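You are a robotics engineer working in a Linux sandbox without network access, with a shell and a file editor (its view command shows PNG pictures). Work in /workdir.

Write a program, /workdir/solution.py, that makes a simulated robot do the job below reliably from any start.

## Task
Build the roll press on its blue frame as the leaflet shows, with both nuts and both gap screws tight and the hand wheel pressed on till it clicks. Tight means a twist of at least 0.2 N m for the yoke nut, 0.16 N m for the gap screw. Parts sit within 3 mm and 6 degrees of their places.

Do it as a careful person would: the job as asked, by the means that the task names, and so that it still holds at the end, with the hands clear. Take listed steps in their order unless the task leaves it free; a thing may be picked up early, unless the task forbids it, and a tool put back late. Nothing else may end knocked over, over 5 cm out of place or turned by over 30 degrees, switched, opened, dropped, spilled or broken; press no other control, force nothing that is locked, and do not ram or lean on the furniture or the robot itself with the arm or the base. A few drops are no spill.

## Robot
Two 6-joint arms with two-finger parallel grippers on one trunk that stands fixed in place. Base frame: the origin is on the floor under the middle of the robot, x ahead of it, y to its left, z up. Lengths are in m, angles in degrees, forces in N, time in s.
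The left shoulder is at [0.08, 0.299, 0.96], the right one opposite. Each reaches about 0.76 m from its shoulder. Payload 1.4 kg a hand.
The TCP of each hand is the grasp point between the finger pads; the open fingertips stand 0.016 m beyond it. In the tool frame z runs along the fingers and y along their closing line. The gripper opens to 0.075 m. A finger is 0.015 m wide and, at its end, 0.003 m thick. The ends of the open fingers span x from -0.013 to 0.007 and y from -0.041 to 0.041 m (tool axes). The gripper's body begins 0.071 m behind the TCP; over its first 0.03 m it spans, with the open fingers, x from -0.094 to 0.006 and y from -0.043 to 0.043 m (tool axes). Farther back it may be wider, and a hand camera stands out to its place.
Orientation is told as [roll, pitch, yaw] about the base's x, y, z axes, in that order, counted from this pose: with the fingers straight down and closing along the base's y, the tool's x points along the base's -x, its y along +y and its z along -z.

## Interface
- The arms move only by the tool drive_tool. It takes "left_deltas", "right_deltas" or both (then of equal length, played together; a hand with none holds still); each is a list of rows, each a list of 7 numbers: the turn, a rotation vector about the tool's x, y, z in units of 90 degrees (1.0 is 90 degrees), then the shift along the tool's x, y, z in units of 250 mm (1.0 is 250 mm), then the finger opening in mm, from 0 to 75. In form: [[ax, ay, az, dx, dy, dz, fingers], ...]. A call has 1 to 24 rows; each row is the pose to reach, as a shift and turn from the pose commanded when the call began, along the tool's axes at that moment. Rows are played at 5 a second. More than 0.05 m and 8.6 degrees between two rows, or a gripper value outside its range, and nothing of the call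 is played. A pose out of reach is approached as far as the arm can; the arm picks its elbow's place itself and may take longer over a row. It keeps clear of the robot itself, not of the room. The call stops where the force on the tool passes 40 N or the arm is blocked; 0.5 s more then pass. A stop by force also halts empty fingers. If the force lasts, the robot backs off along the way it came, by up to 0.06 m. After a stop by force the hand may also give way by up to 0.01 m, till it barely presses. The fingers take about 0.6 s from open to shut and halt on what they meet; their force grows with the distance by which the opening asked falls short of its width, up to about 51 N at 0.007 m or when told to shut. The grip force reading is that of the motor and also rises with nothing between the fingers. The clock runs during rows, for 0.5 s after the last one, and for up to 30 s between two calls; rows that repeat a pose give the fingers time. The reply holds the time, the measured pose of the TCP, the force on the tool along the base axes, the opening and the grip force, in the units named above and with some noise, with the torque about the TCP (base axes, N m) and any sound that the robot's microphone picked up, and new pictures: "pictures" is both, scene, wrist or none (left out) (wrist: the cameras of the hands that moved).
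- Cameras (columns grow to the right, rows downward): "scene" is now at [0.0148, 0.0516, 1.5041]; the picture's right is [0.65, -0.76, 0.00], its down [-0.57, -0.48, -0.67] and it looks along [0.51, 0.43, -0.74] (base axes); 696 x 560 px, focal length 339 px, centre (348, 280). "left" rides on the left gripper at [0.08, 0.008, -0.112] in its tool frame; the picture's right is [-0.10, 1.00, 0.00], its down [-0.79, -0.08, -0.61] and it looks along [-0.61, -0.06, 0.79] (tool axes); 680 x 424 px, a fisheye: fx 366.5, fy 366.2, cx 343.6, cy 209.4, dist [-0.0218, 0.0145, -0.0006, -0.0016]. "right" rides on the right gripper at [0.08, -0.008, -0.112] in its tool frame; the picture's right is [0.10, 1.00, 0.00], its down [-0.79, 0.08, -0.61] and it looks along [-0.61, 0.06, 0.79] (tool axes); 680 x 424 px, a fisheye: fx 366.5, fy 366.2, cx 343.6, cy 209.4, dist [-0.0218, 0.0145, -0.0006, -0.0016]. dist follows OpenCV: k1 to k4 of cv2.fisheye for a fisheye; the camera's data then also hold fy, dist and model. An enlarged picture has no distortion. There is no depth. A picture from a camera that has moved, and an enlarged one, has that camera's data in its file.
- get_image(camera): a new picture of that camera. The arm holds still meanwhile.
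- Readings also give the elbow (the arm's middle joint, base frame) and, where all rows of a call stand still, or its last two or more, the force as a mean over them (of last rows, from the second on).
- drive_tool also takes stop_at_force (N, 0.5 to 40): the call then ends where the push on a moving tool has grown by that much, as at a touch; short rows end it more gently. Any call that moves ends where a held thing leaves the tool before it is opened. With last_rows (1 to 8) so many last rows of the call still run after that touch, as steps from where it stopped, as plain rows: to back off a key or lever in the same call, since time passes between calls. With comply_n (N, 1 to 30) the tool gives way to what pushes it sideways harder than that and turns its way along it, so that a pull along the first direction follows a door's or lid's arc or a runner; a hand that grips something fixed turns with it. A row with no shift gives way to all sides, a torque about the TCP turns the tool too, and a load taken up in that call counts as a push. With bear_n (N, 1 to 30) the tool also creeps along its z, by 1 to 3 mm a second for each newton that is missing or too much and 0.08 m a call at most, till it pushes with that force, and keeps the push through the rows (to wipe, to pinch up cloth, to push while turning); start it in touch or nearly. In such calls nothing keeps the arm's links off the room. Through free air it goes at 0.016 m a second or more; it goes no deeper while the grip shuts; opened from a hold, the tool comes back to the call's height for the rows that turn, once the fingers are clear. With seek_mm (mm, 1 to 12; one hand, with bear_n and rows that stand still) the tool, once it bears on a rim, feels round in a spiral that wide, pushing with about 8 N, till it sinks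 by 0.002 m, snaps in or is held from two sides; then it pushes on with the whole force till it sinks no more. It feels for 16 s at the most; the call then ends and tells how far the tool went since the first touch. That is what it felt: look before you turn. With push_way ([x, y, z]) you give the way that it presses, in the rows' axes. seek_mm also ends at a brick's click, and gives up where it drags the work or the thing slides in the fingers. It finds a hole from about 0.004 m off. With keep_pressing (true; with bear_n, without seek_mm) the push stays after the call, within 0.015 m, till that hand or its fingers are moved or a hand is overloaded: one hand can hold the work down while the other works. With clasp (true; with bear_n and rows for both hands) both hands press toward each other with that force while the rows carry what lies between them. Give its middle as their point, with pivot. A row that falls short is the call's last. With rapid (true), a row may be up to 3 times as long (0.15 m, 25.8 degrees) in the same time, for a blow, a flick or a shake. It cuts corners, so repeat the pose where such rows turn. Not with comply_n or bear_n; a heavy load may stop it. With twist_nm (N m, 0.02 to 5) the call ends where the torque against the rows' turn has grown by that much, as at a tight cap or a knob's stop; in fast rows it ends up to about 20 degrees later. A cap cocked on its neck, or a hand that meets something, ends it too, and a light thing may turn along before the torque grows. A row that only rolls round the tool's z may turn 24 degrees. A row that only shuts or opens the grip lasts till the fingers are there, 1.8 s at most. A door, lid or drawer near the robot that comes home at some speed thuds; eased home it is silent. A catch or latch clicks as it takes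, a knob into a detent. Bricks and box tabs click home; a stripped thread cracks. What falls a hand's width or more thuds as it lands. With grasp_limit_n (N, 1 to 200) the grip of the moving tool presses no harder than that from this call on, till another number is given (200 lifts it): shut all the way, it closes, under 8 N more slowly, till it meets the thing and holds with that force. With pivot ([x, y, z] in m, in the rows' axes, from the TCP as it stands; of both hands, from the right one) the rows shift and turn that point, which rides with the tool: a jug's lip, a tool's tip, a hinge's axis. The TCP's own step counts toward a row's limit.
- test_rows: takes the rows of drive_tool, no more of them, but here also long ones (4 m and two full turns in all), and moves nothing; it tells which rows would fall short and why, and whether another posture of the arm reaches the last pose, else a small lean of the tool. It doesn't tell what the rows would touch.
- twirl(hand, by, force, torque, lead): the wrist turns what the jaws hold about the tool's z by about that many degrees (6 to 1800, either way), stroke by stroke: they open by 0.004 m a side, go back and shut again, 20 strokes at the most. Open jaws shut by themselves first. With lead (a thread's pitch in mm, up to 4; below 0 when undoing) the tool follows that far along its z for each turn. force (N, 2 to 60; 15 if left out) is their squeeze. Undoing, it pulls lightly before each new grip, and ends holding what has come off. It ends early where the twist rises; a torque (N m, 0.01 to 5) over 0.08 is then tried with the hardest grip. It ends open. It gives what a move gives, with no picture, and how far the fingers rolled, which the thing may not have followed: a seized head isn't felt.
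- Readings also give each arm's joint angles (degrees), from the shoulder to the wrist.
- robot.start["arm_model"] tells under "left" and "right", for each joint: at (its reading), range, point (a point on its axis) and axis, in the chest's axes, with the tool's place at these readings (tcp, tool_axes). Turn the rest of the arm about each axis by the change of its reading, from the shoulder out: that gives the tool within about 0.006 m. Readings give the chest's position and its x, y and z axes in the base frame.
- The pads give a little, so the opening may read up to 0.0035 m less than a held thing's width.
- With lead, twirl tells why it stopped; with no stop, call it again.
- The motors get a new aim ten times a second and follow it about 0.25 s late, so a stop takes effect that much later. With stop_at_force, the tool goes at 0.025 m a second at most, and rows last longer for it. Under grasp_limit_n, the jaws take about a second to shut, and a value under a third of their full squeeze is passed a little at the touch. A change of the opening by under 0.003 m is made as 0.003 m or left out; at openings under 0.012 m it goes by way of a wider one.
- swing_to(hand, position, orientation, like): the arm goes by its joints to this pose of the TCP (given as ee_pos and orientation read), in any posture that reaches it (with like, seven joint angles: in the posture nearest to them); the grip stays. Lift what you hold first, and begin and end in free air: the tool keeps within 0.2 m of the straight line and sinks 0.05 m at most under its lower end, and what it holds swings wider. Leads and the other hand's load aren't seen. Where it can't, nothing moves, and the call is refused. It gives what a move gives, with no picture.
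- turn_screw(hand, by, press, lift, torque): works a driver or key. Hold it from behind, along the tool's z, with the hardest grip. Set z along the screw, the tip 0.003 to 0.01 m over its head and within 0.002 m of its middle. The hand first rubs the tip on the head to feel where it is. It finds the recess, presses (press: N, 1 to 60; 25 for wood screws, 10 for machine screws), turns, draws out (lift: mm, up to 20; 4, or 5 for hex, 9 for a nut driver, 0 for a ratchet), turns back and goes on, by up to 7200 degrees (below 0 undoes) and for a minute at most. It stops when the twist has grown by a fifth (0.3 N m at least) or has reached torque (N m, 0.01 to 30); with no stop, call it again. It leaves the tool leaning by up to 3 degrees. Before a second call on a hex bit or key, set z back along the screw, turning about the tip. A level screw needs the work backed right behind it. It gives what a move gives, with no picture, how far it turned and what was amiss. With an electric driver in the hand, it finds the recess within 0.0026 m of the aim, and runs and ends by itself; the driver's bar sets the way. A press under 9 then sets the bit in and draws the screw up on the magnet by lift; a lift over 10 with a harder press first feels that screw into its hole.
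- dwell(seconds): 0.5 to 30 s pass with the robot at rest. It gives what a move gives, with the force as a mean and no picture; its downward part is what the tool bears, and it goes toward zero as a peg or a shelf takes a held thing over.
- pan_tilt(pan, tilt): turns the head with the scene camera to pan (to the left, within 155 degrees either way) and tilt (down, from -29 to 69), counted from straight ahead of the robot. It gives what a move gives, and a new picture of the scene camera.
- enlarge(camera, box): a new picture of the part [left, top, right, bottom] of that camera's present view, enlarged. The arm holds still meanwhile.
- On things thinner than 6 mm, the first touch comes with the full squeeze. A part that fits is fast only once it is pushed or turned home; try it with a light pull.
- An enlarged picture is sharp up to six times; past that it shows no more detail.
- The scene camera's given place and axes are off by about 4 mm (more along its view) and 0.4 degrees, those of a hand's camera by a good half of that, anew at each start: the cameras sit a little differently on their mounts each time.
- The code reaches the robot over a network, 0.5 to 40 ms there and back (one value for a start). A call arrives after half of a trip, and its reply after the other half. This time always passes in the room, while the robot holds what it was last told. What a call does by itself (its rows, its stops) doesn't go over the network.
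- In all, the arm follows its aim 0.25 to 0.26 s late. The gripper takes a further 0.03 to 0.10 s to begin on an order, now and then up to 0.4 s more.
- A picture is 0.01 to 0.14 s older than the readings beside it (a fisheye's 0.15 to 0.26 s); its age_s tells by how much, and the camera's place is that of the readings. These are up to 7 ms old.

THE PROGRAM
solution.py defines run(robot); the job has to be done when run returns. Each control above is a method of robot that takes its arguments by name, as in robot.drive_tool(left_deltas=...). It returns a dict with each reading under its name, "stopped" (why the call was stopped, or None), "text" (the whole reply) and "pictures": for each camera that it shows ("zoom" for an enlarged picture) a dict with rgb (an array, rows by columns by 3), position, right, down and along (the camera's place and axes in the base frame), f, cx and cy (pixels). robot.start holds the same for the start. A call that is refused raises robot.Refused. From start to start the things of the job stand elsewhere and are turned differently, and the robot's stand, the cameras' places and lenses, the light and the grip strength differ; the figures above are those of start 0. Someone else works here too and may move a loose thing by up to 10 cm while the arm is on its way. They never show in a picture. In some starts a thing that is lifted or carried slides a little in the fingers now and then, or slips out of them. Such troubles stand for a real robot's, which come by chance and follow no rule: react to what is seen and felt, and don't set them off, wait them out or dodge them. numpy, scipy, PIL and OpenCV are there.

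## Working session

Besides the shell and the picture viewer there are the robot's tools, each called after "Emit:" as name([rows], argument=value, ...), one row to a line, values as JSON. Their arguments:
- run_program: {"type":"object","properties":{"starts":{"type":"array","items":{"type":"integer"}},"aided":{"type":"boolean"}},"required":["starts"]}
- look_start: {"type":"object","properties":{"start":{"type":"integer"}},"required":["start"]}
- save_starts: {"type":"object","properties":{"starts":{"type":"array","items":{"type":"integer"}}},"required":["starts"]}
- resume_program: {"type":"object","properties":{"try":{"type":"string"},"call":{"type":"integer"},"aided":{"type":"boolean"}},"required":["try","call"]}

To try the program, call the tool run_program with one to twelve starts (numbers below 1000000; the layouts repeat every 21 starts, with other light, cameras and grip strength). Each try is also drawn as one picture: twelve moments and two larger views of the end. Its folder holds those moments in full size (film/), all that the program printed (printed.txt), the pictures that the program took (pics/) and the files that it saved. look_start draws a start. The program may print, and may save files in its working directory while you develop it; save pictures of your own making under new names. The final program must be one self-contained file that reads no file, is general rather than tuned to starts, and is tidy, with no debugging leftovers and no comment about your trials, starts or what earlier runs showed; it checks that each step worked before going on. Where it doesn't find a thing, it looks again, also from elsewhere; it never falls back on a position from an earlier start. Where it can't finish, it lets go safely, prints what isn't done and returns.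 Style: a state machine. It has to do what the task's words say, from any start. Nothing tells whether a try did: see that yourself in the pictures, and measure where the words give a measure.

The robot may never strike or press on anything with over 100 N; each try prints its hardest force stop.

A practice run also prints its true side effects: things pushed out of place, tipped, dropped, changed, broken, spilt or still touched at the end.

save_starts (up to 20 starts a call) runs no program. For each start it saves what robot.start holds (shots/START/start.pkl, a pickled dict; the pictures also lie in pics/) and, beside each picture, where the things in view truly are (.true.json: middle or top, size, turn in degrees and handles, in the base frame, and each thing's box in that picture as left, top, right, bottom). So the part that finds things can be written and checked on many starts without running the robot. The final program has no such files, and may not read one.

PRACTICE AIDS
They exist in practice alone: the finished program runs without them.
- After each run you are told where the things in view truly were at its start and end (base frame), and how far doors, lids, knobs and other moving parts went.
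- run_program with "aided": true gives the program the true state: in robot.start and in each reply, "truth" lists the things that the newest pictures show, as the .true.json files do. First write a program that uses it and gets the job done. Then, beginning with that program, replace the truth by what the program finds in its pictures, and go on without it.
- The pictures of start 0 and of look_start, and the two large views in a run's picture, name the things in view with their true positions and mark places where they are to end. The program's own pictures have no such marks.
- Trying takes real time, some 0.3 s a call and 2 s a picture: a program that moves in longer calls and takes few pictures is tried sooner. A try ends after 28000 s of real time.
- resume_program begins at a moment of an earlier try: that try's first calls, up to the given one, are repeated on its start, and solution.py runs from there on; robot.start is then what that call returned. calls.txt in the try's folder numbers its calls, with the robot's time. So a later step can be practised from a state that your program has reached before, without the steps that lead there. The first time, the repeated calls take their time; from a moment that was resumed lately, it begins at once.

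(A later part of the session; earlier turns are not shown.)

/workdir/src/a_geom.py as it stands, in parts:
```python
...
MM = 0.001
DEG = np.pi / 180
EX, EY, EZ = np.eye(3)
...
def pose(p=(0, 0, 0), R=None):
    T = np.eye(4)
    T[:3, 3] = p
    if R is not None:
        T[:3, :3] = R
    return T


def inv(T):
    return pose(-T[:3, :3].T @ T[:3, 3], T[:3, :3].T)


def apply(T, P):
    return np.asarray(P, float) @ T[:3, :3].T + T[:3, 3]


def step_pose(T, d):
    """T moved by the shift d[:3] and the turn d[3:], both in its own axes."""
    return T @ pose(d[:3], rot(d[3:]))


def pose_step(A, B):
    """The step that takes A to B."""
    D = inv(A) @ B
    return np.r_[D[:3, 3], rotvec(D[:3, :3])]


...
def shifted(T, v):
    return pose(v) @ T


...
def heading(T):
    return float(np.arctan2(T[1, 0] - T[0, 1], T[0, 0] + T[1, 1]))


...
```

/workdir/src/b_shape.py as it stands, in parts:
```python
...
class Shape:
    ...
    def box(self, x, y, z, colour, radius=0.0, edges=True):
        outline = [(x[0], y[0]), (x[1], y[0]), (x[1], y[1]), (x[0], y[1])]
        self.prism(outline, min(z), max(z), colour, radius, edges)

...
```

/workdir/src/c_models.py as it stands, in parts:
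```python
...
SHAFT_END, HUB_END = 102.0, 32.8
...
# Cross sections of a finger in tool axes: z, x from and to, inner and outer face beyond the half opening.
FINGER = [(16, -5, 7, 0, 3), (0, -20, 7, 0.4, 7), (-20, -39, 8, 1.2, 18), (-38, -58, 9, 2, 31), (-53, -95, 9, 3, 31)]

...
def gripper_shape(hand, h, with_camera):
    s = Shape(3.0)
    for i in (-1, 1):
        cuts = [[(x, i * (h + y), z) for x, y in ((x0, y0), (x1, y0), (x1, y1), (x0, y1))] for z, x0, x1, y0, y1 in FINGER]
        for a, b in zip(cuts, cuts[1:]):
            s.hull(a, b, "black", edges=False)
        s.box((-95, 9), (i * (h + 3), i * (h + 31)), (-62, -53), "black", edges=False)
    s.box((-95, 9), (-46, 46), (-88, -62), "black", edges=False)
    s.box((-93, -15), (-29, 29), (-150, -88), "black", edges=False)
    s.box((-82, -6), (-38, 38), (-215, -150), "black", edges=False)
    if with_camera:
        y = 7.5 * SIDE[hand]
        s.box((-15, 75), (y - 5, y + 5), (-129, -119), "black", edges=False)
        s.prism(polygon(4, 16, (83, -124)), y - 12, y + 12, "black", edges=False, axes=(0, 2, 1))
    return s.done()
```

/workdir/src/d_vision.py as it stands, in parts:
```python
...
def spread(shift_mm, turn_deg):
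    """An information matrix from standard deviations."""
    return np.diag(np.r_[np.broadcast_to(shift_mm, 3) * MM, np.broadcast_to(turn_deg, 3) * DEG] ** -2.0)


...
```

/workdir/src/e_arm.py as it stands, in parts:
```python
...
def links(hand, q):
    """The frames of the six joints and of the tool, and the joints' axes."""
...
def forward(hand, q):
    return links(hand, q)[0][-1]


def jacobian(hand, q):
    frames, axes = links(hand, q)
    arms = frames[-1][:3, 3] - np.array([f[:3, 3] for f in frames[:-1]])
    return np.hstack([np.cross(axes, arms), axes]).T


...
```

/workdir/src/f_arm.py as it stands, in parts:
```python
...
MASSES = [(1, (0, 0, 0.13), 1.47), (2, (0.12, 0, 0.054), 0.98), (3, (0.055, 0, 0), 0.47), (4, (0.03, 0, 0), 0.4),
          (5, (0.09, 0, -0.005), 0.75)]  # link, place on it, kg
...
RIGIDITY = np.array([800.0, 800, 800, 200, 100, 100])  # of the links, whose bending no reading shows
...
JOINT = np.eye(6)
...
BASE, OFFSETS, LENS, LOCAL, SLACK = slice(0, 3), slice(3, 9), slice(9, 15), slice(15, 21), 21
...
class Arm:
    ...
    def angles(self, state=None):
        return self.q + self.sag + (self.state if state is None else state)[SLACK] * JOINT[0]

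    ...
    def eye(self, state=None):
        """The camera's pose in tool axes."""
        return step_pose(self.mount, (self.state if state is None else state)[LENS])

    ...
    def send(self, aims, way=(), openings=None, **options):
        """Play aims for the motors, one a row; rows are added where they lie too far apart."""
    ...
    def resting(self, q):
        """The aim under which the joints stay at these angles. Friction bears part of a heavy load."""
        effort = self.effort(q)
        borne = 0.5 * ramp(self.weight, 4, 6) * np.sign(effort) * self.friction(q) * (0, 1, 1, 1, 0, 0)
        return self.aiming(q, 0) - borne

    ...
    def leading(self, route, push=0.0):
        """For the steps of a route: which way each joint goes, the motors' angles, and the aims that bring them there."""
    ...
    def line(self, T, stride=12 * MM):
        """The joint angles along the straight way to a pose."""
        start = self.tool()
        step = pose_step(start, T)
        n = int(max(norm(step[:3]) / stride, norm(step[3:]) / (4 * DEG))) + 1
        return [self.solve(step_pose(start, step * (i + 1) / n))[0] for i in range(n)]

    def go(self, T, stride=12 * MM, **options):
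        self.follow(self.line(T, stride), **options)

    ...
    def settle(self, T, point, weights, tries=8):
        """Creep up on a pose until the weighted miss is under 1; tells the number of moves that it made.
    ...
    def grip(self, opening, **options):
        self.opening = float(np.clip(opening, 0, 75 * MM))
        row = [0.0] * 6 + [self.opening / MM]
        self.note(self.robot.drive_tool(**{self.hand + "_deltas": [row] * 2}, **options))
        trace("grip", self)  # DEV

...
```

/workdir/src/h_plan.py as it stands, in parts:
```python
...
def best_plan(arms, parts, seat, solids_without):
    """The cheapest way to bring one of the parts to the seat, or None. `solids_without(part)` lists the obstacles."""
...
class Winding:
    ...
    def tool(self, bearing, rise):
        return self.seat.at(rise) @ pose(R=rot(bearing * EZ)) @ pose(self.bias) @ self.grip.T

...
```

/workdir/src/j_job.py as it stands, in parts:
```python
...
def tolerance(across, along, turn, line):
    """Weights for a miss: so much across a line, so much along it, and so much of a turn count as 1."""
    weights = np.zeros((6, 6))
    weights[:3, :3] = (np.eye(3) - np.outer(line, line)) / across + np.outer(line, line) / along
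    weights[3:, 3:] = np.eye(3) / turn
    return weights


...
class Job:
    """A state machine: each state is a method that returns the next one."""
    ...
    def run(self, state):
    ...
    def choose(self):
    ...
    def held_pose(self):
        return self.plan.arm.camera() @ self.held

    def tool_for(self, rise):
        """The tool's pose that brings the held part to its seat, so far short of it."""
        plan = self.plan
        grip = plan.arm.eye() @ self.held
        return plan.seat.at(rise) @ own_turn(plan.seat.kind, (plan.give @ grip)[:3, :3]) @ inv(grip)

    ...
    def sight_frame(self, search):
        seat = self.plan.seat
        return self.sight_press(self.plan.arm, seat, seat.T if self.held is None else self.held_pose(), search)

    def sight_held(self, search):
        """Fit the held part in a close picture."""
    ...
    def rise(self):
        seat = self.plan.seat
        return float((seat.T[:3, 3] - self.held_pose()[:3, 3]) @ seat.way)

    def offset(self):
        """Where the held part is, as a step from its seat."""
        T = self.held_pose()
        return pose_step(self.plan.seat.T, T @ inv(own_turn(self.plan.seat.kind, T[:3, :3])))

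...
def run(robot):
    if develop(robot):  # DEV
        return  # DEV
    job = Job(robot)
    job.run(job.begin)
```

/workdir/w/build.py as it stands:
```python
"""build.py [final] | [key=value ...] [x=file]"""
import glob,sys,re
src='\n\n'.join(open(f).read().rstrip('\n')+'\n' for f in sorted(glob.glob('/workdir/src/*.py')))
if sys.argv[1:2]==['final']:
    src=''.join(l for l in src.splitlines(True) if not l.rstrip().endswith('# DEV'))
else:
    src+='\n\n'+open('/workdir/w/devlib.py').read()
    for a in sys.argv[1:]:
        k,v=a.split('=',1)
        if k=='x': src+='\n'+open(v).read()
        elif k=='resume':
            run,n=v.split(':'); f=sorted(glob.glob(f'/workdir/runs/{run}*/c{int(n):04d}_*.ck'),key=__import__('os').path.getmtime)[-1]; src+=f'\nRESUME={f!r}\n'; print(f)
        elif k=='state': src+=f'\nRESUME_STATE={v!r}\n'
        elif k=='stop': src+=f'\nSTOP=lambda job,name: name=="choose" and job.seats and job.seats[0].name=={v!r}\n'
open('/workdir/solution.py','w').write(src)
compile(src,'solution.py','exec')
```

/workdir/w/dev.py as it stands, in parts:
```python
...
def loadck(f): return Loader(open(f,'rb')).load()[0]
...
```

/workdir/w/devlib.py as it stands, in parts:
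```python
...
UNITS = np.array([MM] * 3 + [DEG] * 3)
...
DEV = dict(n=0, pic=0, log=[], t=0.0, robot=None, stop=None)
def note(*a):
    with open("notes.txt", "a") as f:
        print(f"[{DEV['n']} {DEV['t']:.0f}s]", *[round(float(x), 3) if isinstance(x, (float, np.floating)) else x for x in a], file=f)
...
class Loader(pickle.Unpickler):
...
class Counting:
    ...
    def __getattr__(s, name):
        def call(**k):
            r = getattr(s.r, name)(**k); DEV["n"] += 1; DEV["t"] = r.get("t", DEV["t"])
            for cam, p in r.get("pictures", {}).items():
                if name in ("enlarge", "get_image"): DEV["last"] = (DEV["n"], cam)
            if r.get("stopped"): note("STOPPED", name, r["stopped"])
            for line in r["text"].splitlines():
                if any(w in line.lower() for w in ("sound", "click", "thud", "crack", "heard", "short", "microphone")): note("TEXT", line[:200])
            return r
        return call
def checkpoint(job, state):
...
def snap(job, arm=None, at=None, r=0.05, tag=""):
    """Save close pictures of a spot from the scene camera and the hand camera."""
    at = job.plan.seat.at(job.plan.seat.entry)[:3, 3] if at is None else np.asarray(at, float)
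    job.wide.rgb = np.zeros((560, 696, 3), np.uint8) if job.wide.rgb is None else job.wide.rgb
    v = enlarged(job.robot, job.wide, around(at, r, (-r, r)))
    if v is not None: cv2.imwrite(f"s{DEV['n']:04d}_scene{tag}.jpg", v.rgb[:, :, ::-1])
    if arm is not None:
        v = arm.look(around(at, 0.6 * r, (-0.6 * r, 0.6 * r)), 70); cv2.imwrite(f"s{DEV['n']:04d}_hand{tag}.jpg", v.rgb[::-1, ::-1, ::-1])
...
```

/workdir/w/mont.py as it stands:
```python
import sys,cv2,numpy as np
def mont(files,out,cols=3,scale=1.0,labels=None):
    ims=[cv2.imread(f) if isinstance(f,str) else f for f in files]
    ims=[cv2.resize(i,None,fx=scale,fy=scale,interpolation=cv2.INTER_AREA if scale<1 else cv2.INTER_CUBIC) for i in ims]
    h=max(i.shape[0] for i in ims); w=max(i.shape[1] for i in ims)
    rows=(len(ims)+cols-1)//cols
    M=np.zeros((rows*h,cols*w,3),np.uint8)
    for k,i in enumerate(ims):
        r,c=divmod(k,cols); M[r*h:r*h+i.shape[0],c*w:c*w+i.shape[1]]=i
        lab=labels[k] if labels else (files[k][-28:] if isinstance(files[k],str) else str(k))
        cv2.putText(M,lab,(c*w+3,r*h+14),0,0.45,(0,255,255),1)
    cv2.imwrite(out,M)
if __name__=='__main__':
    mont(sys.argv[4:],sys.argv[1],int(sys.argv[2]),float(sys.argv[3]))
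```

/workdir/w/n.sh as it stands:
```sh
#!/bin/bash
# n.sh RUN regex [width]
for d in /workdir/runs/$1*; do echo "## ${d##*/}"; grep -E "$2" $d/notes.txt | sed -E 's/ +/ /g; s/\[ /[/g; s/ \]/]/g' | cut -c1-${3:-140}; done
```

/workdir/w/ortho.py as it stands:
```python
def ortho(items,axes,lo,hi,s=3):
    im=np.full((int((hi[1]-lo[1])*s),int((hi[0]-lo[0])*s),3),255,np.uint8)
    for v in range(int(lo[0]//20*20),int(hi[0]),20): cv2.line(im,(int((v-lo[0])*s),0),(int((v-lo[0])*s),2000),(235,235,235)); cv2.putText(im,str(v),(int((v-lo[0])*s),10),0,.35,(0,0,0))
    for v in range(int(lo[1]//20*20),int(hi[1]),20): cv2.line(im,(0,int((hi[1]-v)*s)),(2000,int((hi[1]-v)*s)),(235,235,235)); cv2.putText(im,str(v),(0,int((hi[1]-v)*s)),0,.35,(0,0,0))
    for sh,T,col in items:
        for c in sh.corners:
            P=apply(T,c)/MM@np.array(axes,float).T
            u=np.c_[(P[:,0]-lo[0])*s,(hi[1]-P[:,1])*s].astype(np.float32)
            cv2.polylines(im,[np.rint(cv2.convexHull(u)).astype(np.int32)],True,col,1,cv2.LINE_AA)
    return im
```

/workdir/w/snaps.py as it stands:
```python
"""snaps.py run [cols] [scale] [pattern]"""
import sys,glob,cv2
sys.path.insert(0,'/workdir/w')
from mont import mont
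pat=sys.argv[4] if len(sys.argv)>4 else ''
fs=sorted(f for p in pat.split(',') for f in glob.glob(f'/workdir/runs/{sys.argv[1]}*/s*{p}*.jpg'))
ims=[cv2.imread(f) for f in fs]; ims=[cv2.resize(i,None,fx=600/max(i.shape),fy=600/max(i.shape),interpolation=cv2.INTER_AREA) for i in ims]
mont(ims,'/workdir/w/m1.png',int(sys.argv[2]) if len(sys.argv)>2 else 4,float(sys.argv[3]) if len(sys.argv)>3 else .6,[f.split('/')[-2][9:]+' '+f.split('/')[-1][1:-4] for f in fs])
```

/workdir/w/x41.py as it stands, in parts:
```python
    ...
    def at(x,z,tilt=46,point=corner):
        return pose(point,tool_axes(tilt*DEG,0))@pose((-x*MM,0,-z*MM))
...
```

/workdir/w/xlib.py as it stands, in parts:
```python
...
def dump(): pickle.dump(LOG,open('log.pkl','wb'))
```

View /workdir/w/m1.png

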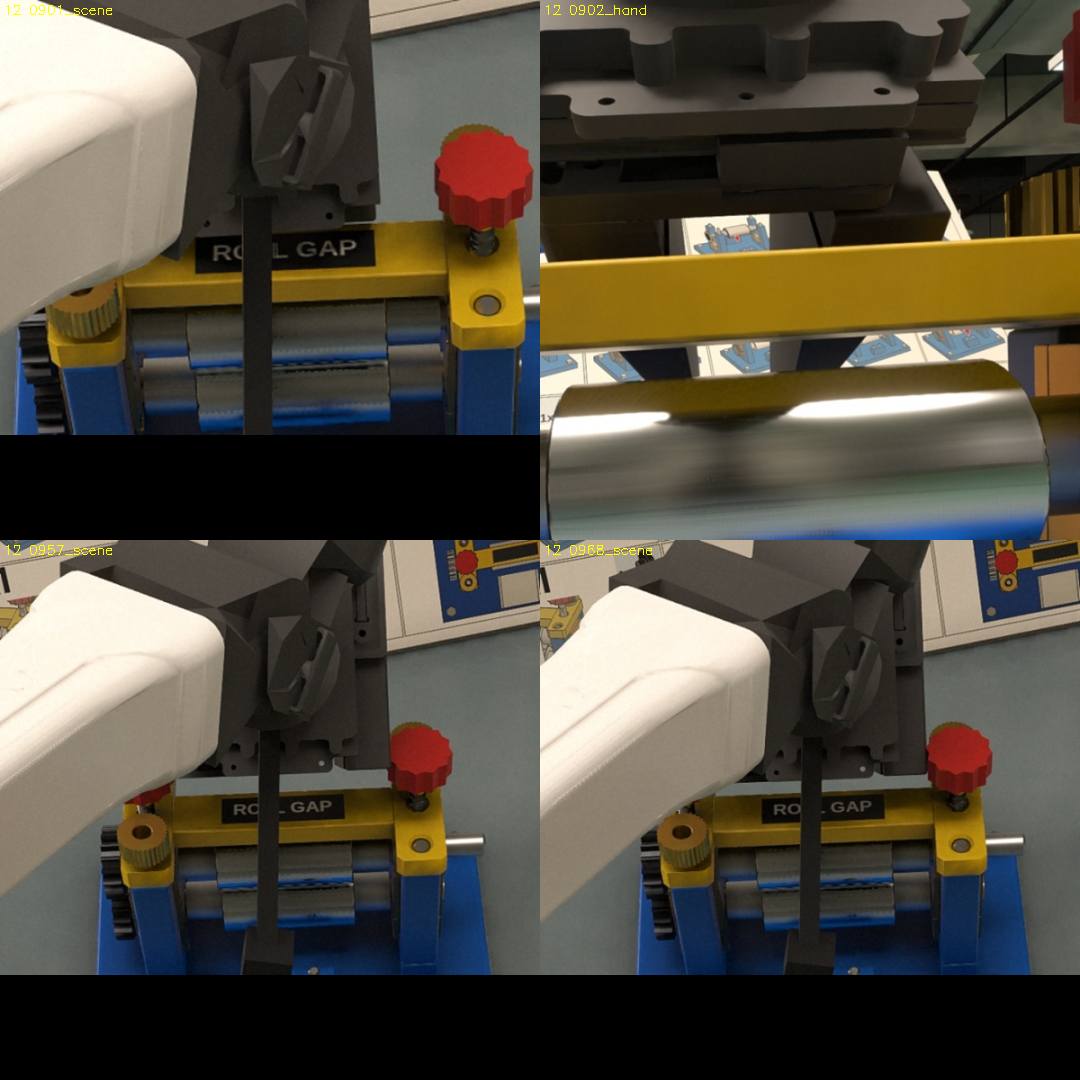

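```bash
cd /workdir; export OMP_NUM_THREADS=1
python3 - <<'E'
import re
p='/workdir/src/c_models.py'; s=open(p).read()
s=s.replace("FINGER = [(16, -5, 7, 0, 3), (0, -20, 7, 0.4, 7), (-20, -39, 8, 1.2, 18), (-38, -58, 9, 2, 31), (-53, -95, 9, 3, 31)]",
"FINGER = [(16, -5, 6.8, 0, 3), (0, -20, 6.8, 0.4, 7.5), (-38, -58, 6.8, 2, 19.5), (-54, -95, 6.8, 3, 25), (-62, -95, 6.8, 3, 25.6)]")
s=s.replace("""        s.box((-95, 9), (i * (h + 3), i * (h + 31)), (-62, -53), "black", edges=False)
    s.box((-95, 9), (-46, 46), (-88, -62), "black", edges=False)
""","""    s.box((-95, 6.8), (-44, 44), (-88, -62), "black", edges=False)
""")
open(p,'w').write(s)
E
cat > w/t42.py <<'E'
exec(open('/workdir/w/dev.py').read()); exec(open('/workdir/w/ortho.py').read())
job=loadck('/workdir/runs/032_start12/c0863_choose.ck')
print(inv(job.bench.base)[:3,3], heading(inv(job.bench.base))/DEG)
import json
for f in glob.glob('/workdir/shots/1/pics/*scene*.true.json'):
    for t in json.load(open(f)) if isinstance(json.load(open(f)),list) else json.load(open(f))['things']: print({k:v for k,v in t.items() if k!='box'})
for p in job.bench.parts: print(p.kind,p.T[:3,3],heading(p.T)/DEG)
for seat in job.seats:
    t=time.time(); plan=best_plan(job.arms,[p for p in job.bench.parts if p.kind==seat.kind],seat,job.bench.solids)
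    print(seat.name,time.time()-t, plan and (plan.arm.hand,plan.cost,plan.part.T[:3,3],plan.give[:3,2],plan.give[:3,3],plan.release))
E
python3 w/t42.py
```

```text
[0.59 0.01 0.74] -0.16670277311937093
{'name': 'lower roll', 'centre': [0.434, 0.224, 0.771], 'size': [0.037, 0.037, 0.171], 'yaw': 15.0, 'tilt': 90, 'foot_top_z': [0.752, 0.79]}
{'name': 'long-ended upper roll', 'centre': [0.506, 0.233, 0.771], 'size': [0.037, 0.037, 0.192], 'yaw': 15.0, 'tilt': 90, 'foot_top_z': [0.752, 0.79]}
{'name': 'press yoke', 'centre': [0.638, 0.264, 0.746], 'size': [0.156, 0.072, 0.012], 'yaw': -101.0, 'tilt': 0, 'foot_top_z': [0.74, 0.752]}
{'name': 'half bearing', 'centre': [0.472, 0.091, 0.749], 'size': [0.025, 0.039, 0.018], 'yaw': -104.0, 'tilt': 0, 'foot_top_z': [0.74, 0.758]}
{'name': 'double bearing', 'centre': [0.465, -0.071, 0.757], 'size': [0.025, 0.039, 0.034], 'yaw': -78.0, 'tilt': 0, 'foot_top_z': [0.74, 0.774]}
{'name': 'half bearing', 'centre': [0.394, -0.081, 0.749], 'size': [0.025, 0.039, 0.018], 'yaw': -93.0, 'tilt': 180, 'foot_top_z': [0.74, 0.758]}
{'name': 'feed table', 'centre': [0.732, -0.252, 0.758], 'size': [0.054, 0.042, 0.037], 'yaw': -81.0, 'tilt': 0, 'foot_top_z': [0.74, 0.777]}
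{'name': 'half bearing', 'centre': [0.475, 0.01, 0.749], 'size': [0.025, 0.039, 0.018], 'yaw': -109.0, 'tilt': 0, 'foot_top_z': [0.74, 0.758]}
{'name': 'double bearing', 'centre': [0.397, -0.028, 0.757], 'size': [0.025, 0.039, 0.034], 'yaw': -98.0, 'tilt': 0, 'foot_top_z': [0.74, 0.774]}
{'name': 'half bearing', 'centre': [0.456, -0.202, 0.749], 'size': [0.025, 0.039, 0.018], 'yaw': -96.0, 'tilt': 180, 'foot_top_z': [0.74, 0.758]}
{'name': 'feed table', 'centre': [0.663, -0.248, 0.758], 'size': [0.054, 0.042, 0.037], 'yaw': -111.0, 'tilt': 0, 'foot_top_z': [0.74, 0.777]}
{'name': 'yoke nut', 'centre': [0.391, -0.188, 0.749], 'size': [0.023, 0.023, 0.018], 'yaw': -104.0, 'tilt': 0, 'foot_top_z': [0.74, 0.758]}
{'name': 'gap screw', 'centre': [0.565, -0.272, 0.77], 'size': [0.031, 0.031, 0.053], 'yaw': -87.0, 'tilt': 0, 'foot_top_z': [0.744, 0.797]}
{'name': 'yoke nut', 'centre': [0.427, -0.329, 0.749], 'size': [0.023, 0.023, 0.018], 'yaw': -60.0, 'tilt': 0, 'foot_top_z': [0.74, 0.758]}
{'name': 'gap screw', 'centre': [0.568, -0.332, 0.77], 'size': [0.031, 0.031, 0.053], 'yaw': -87.0, 'tilt': 0, 'foot_top_z': [0.744, 0.797]}
{'name': 'hand wheel', 'centre': [0.54, -0.173, 0.776], 'size': [0.061, 0.061, 0.034], 'yaw': -1.0, 'tilt': 90, 'foot_top_z': [0.743, 0.809]}
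table [ 0.15 -0.33  0.  ] 24.380483810091928
table [ 0.05 -0.2   0.  ] -36.940076818090105
wheel [-0.13 -0.22  0.04] 15.14641853932325
rear table 0.14739227294921875 None
front table 0.11913824081420898 ('right', np.float64(1.2001396887321958), array([ 0.05, -0.2 ,  0.  ]), array([ 0.64,  0.  , -0.77]), array([-0.01,  0.  ,  0.04]), np.float64(0.0))
hand wheel 0.3331449031829834 ('right', np.float64(1.1902310252709458), array([-0.13, -0.22,  0.04]), array([ 0.22,  0.5 , -0.84]), array([-0.,  0.,  0.]), np.float64(0.0))
```

```bash
cd /workdir; export OMP_NUM_THREADS=1; cat > w/x42.py <<'E'
def wheel_insert(self):
    arm, seat = self.plan.arm, self.plan.seat
    arm.go(self.tool_for(seat.entry + 4 * MM))
    for k in range(2):
        self.sight_frame(3 * MM); self.sight_held(2*MM)
        T = self.tool_for(seat.entry + 3 * MM)
        arm.settle(T, apply(seat.at(seat.entry + 3 * MM), (0, HUB_END * MM, 0)), tolerance(0.7 * MM, 2 * MM, 1.5 * DEG, EY), 6)
    snap(self, arm, (0, -0.1, 0.084), 0.05)
    note("at", self.offset() / UNITS, arm.force)
    arm.go(self.tool_for(seat.entry - 5 * MM), stride=3 * MM, push=np.r_[2 * EY, 0, 0, 0], free=False)
    self.sight_frame(3 * MM)
    note("dive", self.offset() / UNITS, arm.force)
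    snap(self, arm, (0, -0.1, 0.084), 0.05)
    checkpoint(self, self.lower)
    if self.rise() > seat.entry - 2 * MM: return None
    for push in (3, 6, 9, 12, 16, 20, 25, 30):
        T = self.tool_for(max(0, self.rise() - 10 * MM))
        route = np.vstack([arm.angles(), arm.line(T, 5 * MM)])
        F = push * EY
        M = np.cross((self.held_pose() - arm.tool())[:3, 3], F)
        aims = arm.leading(route, np.r_[F, M])[2]
        arm.send([*aims, aims[-1], aims[-1], aims[-1]])
        note("push", push, self.offset() / UNITS, arm.force, arm.torque, arm.width / MM)
        if DEV.get("click"): break
    arm.send([arm.resting(arm.angles())] * 3)
    self.sight_frame(3 * MM); self.sight_held(3 * MM)
    note("end", self.offset() / UNITS, arm.force)
    snap(self, arm, (0, -0.1, 0.084), 0.05)
    arm.weight = 0; arm.grip(self.plan.grip.wide); self.held = None
    arm.go(shifted(arm.tool(), -40 * MM * arm.tool()[:3, 2]))
    snap(self, arm, (0, -0.1, 0.084), 0.05)
    return self.finish
_insert = Job.insert
def insert(self):
    return wheel_insert(self) if self.plan.seat.kind == "wheel" else _insert(self)
Job.insert = insert
def EXPERIMENT(job):
    job.seats.pop(0)
    job.run(job.choose)
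E
python3 - <<'E'
p='/workdir/w/devlib.py'; s=open(p).read()
s=s.replace('''note("TEXT", line[:200])
''','''note("TEXT", line[:200]); DEV["click"] = "click" in line or DEV.get("click")
''')
s=s.replace('''            return r
        return call''','''            new = set(r) - DEV.setdefault("keys", set())
            if new and DEV["keys"]: note("KEYS", {k: str(r[k])[:80] for k in new})
            DEV["keys"] |= new
            return r
        return call''')
open(p,'w').write(s)
E
python3 w/build.py resume=032_start12:863 x=w/x42.py
```

```text
/workdir/runs/032_start12/c0863_choose.ck
```

Emit:
resume_program(try="032_start12", call=863)

```text
start 12: the program ran to its end; ended at 1666 s after 73 calls; force stops 0; side effects: none; picture: runs/034_start12/film.png
truly, at the start (base frame, m): 
truly, at the end (base frame, m): lower roll middle [0.59, 0.015, 0.789], turned 180.0 degrees; long-ended upper roll middle [0.59, 0.005, 0.824], turned 0.0 degrees; press yoke middle [0.59, 0.01, 0.852], turned -91.0 degrees; half bearing middle [0.59, -0.056, 0.781], turned -90.0 degrees; feed table middle [0.544, 0.01, 0.794], turned -90.0 degrees; half bearing middle [0.59, -0.056, 0.833], turned -90.0 degrees; feed table middle [0.743, -0.317, 0.758], turned -66.0 degrees; yoke nut middle [0.616, -0.056, 0.867], turned 2.0 degrees; gap screw middle [0.589, -0.056, 0.87], turned -70.0 degrees; yoke nut middle [0.564, 0.076, 0.867], turned -41.0 degrees; gap screw middle [0.591, 0.076, 0.87], turned -60.0 degrees; hand wheel middle [0.59, -0.089, 0.824], turned 0.0 degrees
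```

```bash
cd /workdir; w/n.sh 034 "." 200 | grep -v KEYS; w/n.sh 034 KEYS 300 | tail -5; python3 w/snaps.py 034 4 0.55
```

```text
## 034_start12
[863 0s] == choose front table
[863 0s] plan front table right 1.2 [-0.01 0. 0.04] [0.64 0. -0.77] 0.0
[863 0s] == pick front table
[865 1579s] locate 0.78 [0.18 0.23 -1.94 -0.19 -0.29 0.14] chi 3.2
[865 1579s] part table 0.78 [0.1 0.28 -0.11 -0.14 -0.21 0.13]
[867 1581s] locate 0.4 [-0.62 -1.11 -0.31 -0.07 -0.14 0.51] chi 0.6
[867 1581s] part table 0.4 [-0.55 -0.91 -0.06 -0.05 -0.11 0.51]
[869 1584s] settled 2 0.71 [-0.11 0.12 0.9 0.26 -0.64 0.29]
[870 1585s] width 53.4 54.0
[871 1587s] == carry front table
[872 1592s] weight [-0.3 -0.3 -0.4]
[873 1592s] locate 0.75 [0.46 -3.29 0.67 -0.06 0.08 -0.38] chi 3.8
[874 1592s] held 0.71 [1.55 -0.08 -0.54 0.3 -0.99 -0.17]
[876 1596s] settled 2 0.3 [-0.31 0.09 0.21 -0.31 0.26 0.06]
[876 1596s] == insert front table
[878 1597s] locate 0.73 [-1.4 2.19 -0.26 -0.04 0.05 0.24] chi 2.8
[880 1599s] settled 2 0.54 [0.21 0.04 -0.11 -0.6 -0.31 -0.51]
[881 1599s] locate 0.76 [-0.13 0.13 -0.09 -0.01 0.01 -0.] chi 0.3
[881 1599s] settled 0 0.55 [0.13 0.16 -0.18 -0.6 -0.31 -0.51]
[882 1601s] dive [-0.24 -0.73 6.59 0.13 0.8 0.44] 3.007 [0. -1.7 -1.4]
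[883 1602s] dive [-0.19 -0.63 0.27 0.02 0.95 0.48] 9.325 [0.6 0.3 -1.9]
[883 1602s] == lower front table
[884 1603s] lowered [0.52 -0.51 0.26 0.04 0.17 0.05] 0.0 [-0.3 0.2 -0.1]
[884 1603s] == release front table
[887 1606s] locate 0.66 [0.58 -0.34 0.18 -0.03 0.02 -0.02] chi 0.8
[887 1606s] check front table 0.9 [-0.15 -0.08 0.52 -0.01 -0.61 -0.07]
[887 1606s] == choose hand wheel
[887 1606s] plan hand wheel right 1.2 [0. 0. 0.] [0.22 0.5 -0.84] 0.0
[887 1606s] == pick hand wheel
[890 1614s] locate 0.9 [-2.05 1.34 -2.01 -0.01 -0.06 0.57] chi 2.4
[890 1614s] part wheel 0.9 [-1.6 0.88 -0.5 -0. -0.07 0.55]
[892 1617s] locate 0.72 [-0.36 -0.72 -0.73 0.06 0.03 -0.14] chi 0.5
[892 1617s] part wheel 0.72 [-0.32 -0.56 -0.3 0.05 0.03 -0.13]
[892 1617s] settled 0 0.91 [-0.99 -0.87 -0.21 -0.12 0.31 -0.16]
[893 1618s] width 59.7 60.8
[894 1620s] == carry hand wheel
[895 1624s] weight [0.2 0.5 -0.7]
[896 1624s] locate 0.79 [-0.11 -1.72 -1.05 -0.09 0.14 -0.06] chi 1.5
[897 1624s] held 0.83 [0.16 -0.42 -0.01 0.62 0.14 -0.05]
[900 1628s] settled 3 0.59 [0.3 -0.72 0.74 -0.03 -0.38 0.18]
[900 1628s] == insert hand wheel
[902 1629s] locate 0.78 [0.37 -0.77 0.04 0. 0.05 -0.03] chi 0.4
[903 1629s] held 0.78 [-0.03 0.03 -0.01 -0.04 0. 0.]
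[908 1635s] settled 5 0.76 [-0.4 -0.46 -0.28 0.16 0.26 0.02]
[909 1635s] locate 0.76 [-0.36 0.45 -0.02 -0.02 0.03 0.05] chi 1.0
[910 1635s] held 0.69 [-0.01 0.3 -0.16 -0.18 -0.04 0.11]
[910 1635s] settled 0 0.97 [-0.62 -0.42 0.04 0.36 0.27 -0.01]
[912 1635s] at [0.63 -23.08 0.17 -0.36 0. 0.] [0.8 0.4 -0.5]
[914 1638s] locate 0.74 [-0.56 0.85 -0.09 -0. 0.03 0.12] chi 0.5
[914 1638s] dive [0.26 -16.6 0.01 0.22 -0. -0.12] [1.1 0.9 -0.8]
[916 1638s] == lower hand wheel
[917 1640s] push 3 [0.61 1.76 -0.14 0.27 -0. 0.48] [-5.24 -4.64 -1.53] [0.04 -0.04 0.07] 59.7
[918 1642s] push 6 [0.22 1.99 -0.15 0.33 -0. 0.22] [-4.64 -4.61 -1.96] [-0.04 -0.01 0.05] 59.7
[919 1643s] push 9 [0.09 2.69 0.98 0.6 -0. 0.39] [1.29 -5.03 -3.14] [-0.12 -0. 0.05] 59.7
[920 1644s] push 12 [0.28 3.27 0.38 0.69 -0. 0.41] [-4.27 -9.29 -1.96] [-0.01 -0.06 0.09] 59.7
[921 1646s] push 16 [-0.01 3.84 1.34 0.95 -0. 0.51] [2.75 -10.24 -2.66] [-0.09 0.03 0.05] 59.7
[922 1647s] push 20 [0.14 5.76 0.72 1.09 -0. 0.68] [-4.86 -15.89 -2.08] [-0.1 -0.07 0.08] 59.7
[923 1649s] STOPPED drive_tool stopped in row 6 (right hand): the arm was blocked; the commanded pose is now the measured one
[923 1649s] push 25 [-0.97 3.76 -0.28 0.59 0. 0.57] [3.31 -17.86 -0.32] [-0.04 -0.02 -0.01] 59.7
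[924 1652s] STOPPED drive_tool stopped in row 8 (right hand): the arm was blocked; the commanded pose is now the measured one
[924 1652s] TEXT heard: snap
[924 1652s] push 30 [-0.77 4.85 0.33 1.05 -0. 0.76] [1.76 -21.6 -5.55] [-0.26 0.03 0.01] 59.7
[926 1653s] locate 0.73 [-2.27 4.47 -0.1 -0. 0.04 0.46] chi 6.5
[927 1653s] held 0.78 [0.02 -0.23 0.15 -0.15 -0.04 -0.05]
[927 1653s] end [0.7 -0.74 -0.38 0.6 -0. 0.14] [-0.23 -1.3 -2.6]
[933 1657s] == finish hand wheel
[916 1638s] KEYS {'3.18 times; it has an f, cx and cy of its own': ''}
[923 1649s] KEYS {'stops so far': '1', 'stopped in row 6 (right hand)': 'the arm was blocked; the commanded pose is now the measured one'}
[924 1652s] KEYS {'heard': 'snap', 'stopped in row 8 (right hand)': 'the arm was blocked; the commanded pose is now the measured one'}
[929 1653s] KEYS {'2.84 times; it has an f, cx and cy of its own': ''}
[933 1657s] KEYS {'3.16 times; it has an f, cx and cy of its own': ''}
```

View /workdir/w/m1.png

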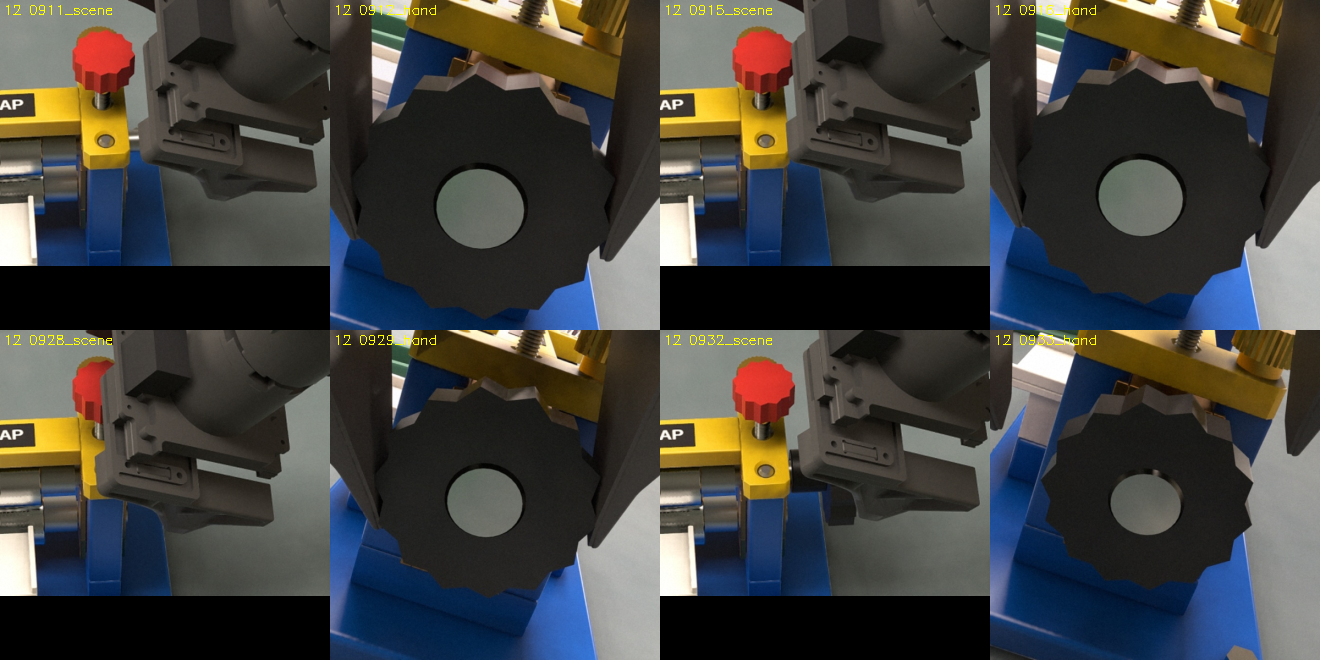

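```bash
cd /workdir; export OMP_NUM_THREADS=1
cat > w/t43.py <<'E'
exec(open('/workdir/w/dev.py').read())
from scipy.optimize import least_squares
def gather(runs):
    out={}
    for r,lo,hi in runs:
        log=pickle.load(open(f'/workdir/runs/{r}/log.pkl','rb'))
        for e in log:
            if e['tag']!='locate' or not lo<e['n']<=hi: continue
            f=f"/workdir/runs/{r}/k{e['n']:04d}_frame.pkl"
            if not os.path.exists(f): continue
            try: shape,T,info,v,bl,search,fit=Loader(open(f,'rb')).load()
            except Exception as ex: continue
            if fit.share<0.55: continue
            out.setdefault(e['hand'],[]).append(dict(q=e['q'],weight=e['weight'],slack=e['state'][SLACK],seen=inv(v.T)@fit.T,info=fit.info-info,n=e['n'],told=v.told,wrench=e['wrench']))
    return out
data={'12':gather([('022_start12',0,325),('025_start12',325,361),('030_start12',0,658),('031_start12',658,690),('032_start12',690,863),('034_start12',863,914)]),
      '11':gather([('022_start11',0,999)]),'6':gather([('022_start6',0,999)])}
pickle.dump(data,open('/workdir/w/cal.pkl','wb'))
for k,d in data.items(): print(k,{h:len(v) for h,v in d.items()})
E
python3 w/t43.py; ls runs | tail -22; grep -h "frame \[" runs/022*/notes.txt; grep -h -i "yoke middle\|frame" runs/022_start{6,11}/printed.txt | head -3
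```

```text
12 {'left': 39, 'right': 45}
11 {'left': 26, 'right': 17}
6 {'left': 24, 'right': 11}
019_start6
020_start6
021_start11
021_start12
021_start6
021_start9
022_start11
022_start12
022_start6
022_start9
023_start12
024_start12
025_start12
026_start12
027_start12
028_start12
029_start12
030_start12
031_start12
032_start12
033_start12
034_start12
[4 5s] frame [0.59 0.   0.74] -0.317
[4 4s] frame [0.59 0.01 0.74] -0.167
[4 4s] frame [0.59 0.02 0.74] -0.14
[4 4s] frame [0.59 0.   0.74] -0.095
```

```bash
cd /workdir; export OMP_NUM_THREADS=1; cat > w/t44.py <<'E'
exec(open('/workdir/w/dev.py').read())
from scipy.optimize import least_squares
data=pickle.load(open('/workdir/w/cal.pkl','rb'))
def gravity(hand,q):
    frames,axes=links(hand,q); t=np.zeros(6)
    for link,place,mass in MASSES:
        for j in range(link+1): t[j]+=np.cross(apply(frames[link],place)-frames[j][:3,3],9.81*mass*EZ)@axes[j]
    return t
for st,d in data.items():
    job=loadck(sorted(glob.glob(f'/workdir/runs/022_start{st}/c*choose.ck'))[0])
    base=job.bench.base; print(st,'frame est',inv(base)[:3,3]/MM)
    for hand,rows in d.items():
        arm=[a for a in job.arms if a.hand==hand][0]
        for r in rows:
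            r['g']=gravity(hand,r['q']); r['w']=jacobian(hand,r['q']).T@np.r_[0,0,r['weight'],0,0,0]
            r['L']=np.linalg.cholesky(np.linalg.inv(np.linalg.inv(r['info']+spread(100,100))+np.linalg.inv(spread(0.3,0.06)))).T
        for mode in (0,1,2):
            def res(x,raw=False):
                out=[]
                for i,r in enumerate(rows):
                    flex={0:0,1:x[16]/RIGIDITY,2:np.r_[0,x[16],x[17],x[18],x[18],0]/RIGIDITY}[mode]
                    q=r['q']+x[3:9]*DEG-r['w']/RIGIDITY-flex*r['g']+x[19+i]*DEG*JOINT[0]
                    cam=pose(x[:3]*MM)@base@forward(hand,q)@step_pose(arm.mount,x[9:15]*UNITS)
                    e=pose_step(cam@r['seen'],np.eye(4))
                    out.append(e/UNITS if raw else r['L']@e)
                if raw: return np.array(out)
                return np.r_[np.ravel(out),x[:3]/10,x[3:9]/3,x[9:12]/2.5,x[12:15]/0.3,x[15:19]/3,x[19:]/0.2]
            s=least_squares(res,np.zeros(19+len(rows)),loss='soft_l1',max_nfev=12)
            x=s.x; print(' ',hand,mode,'cost',round(s.cost,1),'base',x[:3],'off',x[3:9],'lens',x[9:12],'flex',x[16:19],'rms',np.sqrt((res(x,True)**2).mean(0)))
E
timeout 560 python3 w/t44.py
```

```text
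12 frame est [590.89   7.1  741.29]
  left 0 cost 112.0 base [-0.15 -0.76 -0.05] off [ 0.54 -0.3   0.22 -0.94  0.26 -2.74] lens [ 1.59 -1.53 -3.68] flex [ 0. -0. -0.] rms [0.83 0.39 0.66 0.08 0.08 0.08]
  left 1 cost 134.2 base [-0.53  0.11 -0.37] off [ 0.66 -0.95  0.25 -1.08  0.38 -2.94] lens [ 1.61 -1.75 -2.25] flex [ 0.47 -0.   -0.  ] rms [0.78 0.3  0.64 0.08 0.13 0.12]
  left 2 cost 129.9 base [-0.48  0.05 -0.38] off [ 0.66 -0.51  0.16 -1.1   0.37 -2.94] lens [ 1.62 -1.79 -2.23] flex [-0.01  0.65  0.68] rms [0.77 0.31 0.65 0.08 0.12 0.12]
  right 0 cost 793.0 base [-0.85 -0.33 -0.17] off [ 0.08 -0.7   0.45 -0.64 -0.47  0.55] lens [ 0.03 -0.4  -1.04] flex [-0.  0. -0.] rms [1.1  1.55 1.54 0.28 1.68 0.19]
  right 1 cost 374.4 base [-5.2  -1.84 -1.14] off [ 0.15 -1.61  1.66 -2.99 -0.23  0.58] lens [ 0.15 -2.27 -3.13] flex [0.36 0.   0.  ] rms [1.72 0.96 1.2  0.32 0.28 0.15]
  right 2 cost 253.1 base [-7.56 -1.94 -1.63] off [-0.12 -3.16  2.2  -3.04 -0.54  0.97] lens [ 0.74 -2.22 -2.85] flex [ 1.72 -0.96 -0.9 ] rms [0.76 1.7  0.54 0.15 0.33 0.21]
11 frame est [588.31   6.04 738.28]
  left 0 cost 129.6 base [-0.92  0.37 -0.53] off [ 0.09  0.33  0.52 -1.41 -1.55  1.05] lens [-0.2  -0.21  0.44] flex [0. 0. 0.] rms [0.84 0.19 0.7  0.27 0.09 0.17]
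  left 1 cost 150.1 base [-0.69  0.26 -0.42] off [ 0.11  0.46  0.39 -1.24 -1.48  1.07] lens [-0.23 -0.15  0.34] flex [-0.04  0.    0.  ] rms [0.85 0.26 0.77 0.38 0.07 0.17]
  left 2 cost 94.3 base [-1.86  0.8  -0.95] off [ 0.04 -0.1   0.91 -1.79 -1.67  0.92] lens [ 0.1  -0.35  0.75] flex [ 0.11  0.24 -0.81] rms [0.91 0.27 0.49 0.09 0.1  0.16]
  right 0 cost 65.7 base [1.57 0.28 0.68] off [-1.46  0.5   0.5   1.95 -2.06  0.2 ] lens [ 0.71 -0.37 -1.69] flex [ 0. -0.  0.] rms [0.63 0.36 1.21 0.12 0.05 0.12]
  right 1 cost 72.6 base [0.87 0.31 0.39] off [-1.37  0.14  0.47  1.85 -2.06  0.15] lens [ 0.25 -0.11 -0.39] flex [ 0.27  0.   -0.  ] rms [0.72 0.56 1.31 0.12 0.09 0.15]
  right 2 cost 101.9 base [ 0.06 -0.15  0.16] off [-1.13  0.02  0.71  1.34 -1.45 -0.19] lens [-0.21  0.04 -0.17] flex [0.28 0.34 0.51] rms [0.95 0.26 1.69 0.21 0.18 0.15]
6 frame est [592.44  14.33 738.33]
  left 0 cost 1266.3 base [ 0.72 -0.13  0.03] off [-0.63  1.92  0.34  1.39  1.62 -2.11] lens [0.51 0.1  0.61] flex [ 0. -0.  0.] rms [3.9  2.16 3.19 0.81 3.57 0.23]
  left 1 cost 1070.5 base [ 2.56 -0.87  0.55] off [-1.02  3.05 -1.33  3.88  1.63 -2.59] lens [0.84 0.58 1.71] flex [-0.44  0.    0.  ] rms [2.74 4.37 2.36 0.37 2.42 0.39]
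  left 2 cost 1271.4 base [ 0.97 -0.2   0.19] off [-0.85  1.55 -0.06  1.92  1.58 -2.15] lens [0.52 0.18 0.65] flex [ 0.62 -0.13 -0.02] rms [3.61 2.34 3.41 0.79 3.12 0.25]
  right 0 cost 32.2 base [0.29 0.72 0.19] off [ 0.55  0.35 -0.06 -0.38  0.75 -0.25] lens [0.08 0.64 0.  ] flex [-0.  0.  0.] rms [0.63 0.63 0.38 0.12 0.09 0.12]
  right 1 cost 14.2 base [-1.16  6.7  -0.21] off [ 0.01  0.38  0.3  -0.64  0.81 -1.04] lens [-0.44  1.82 -1.18] flex [-0.09 -0.    0.  ] rms [0.26 0.12 0.37 0.07 0.05 0.08]
  right 2 cost 21.9 base [-0.78  2.45  0.51] off [ 0.38  0.69 -0.3  -0.59  0.84 -0.56] lens [0.17 1.65 0.04] flex [-0.19  0.46  0.7 ] rms [0.29 0.25 0.38 0.08 0.1  0.14]
```

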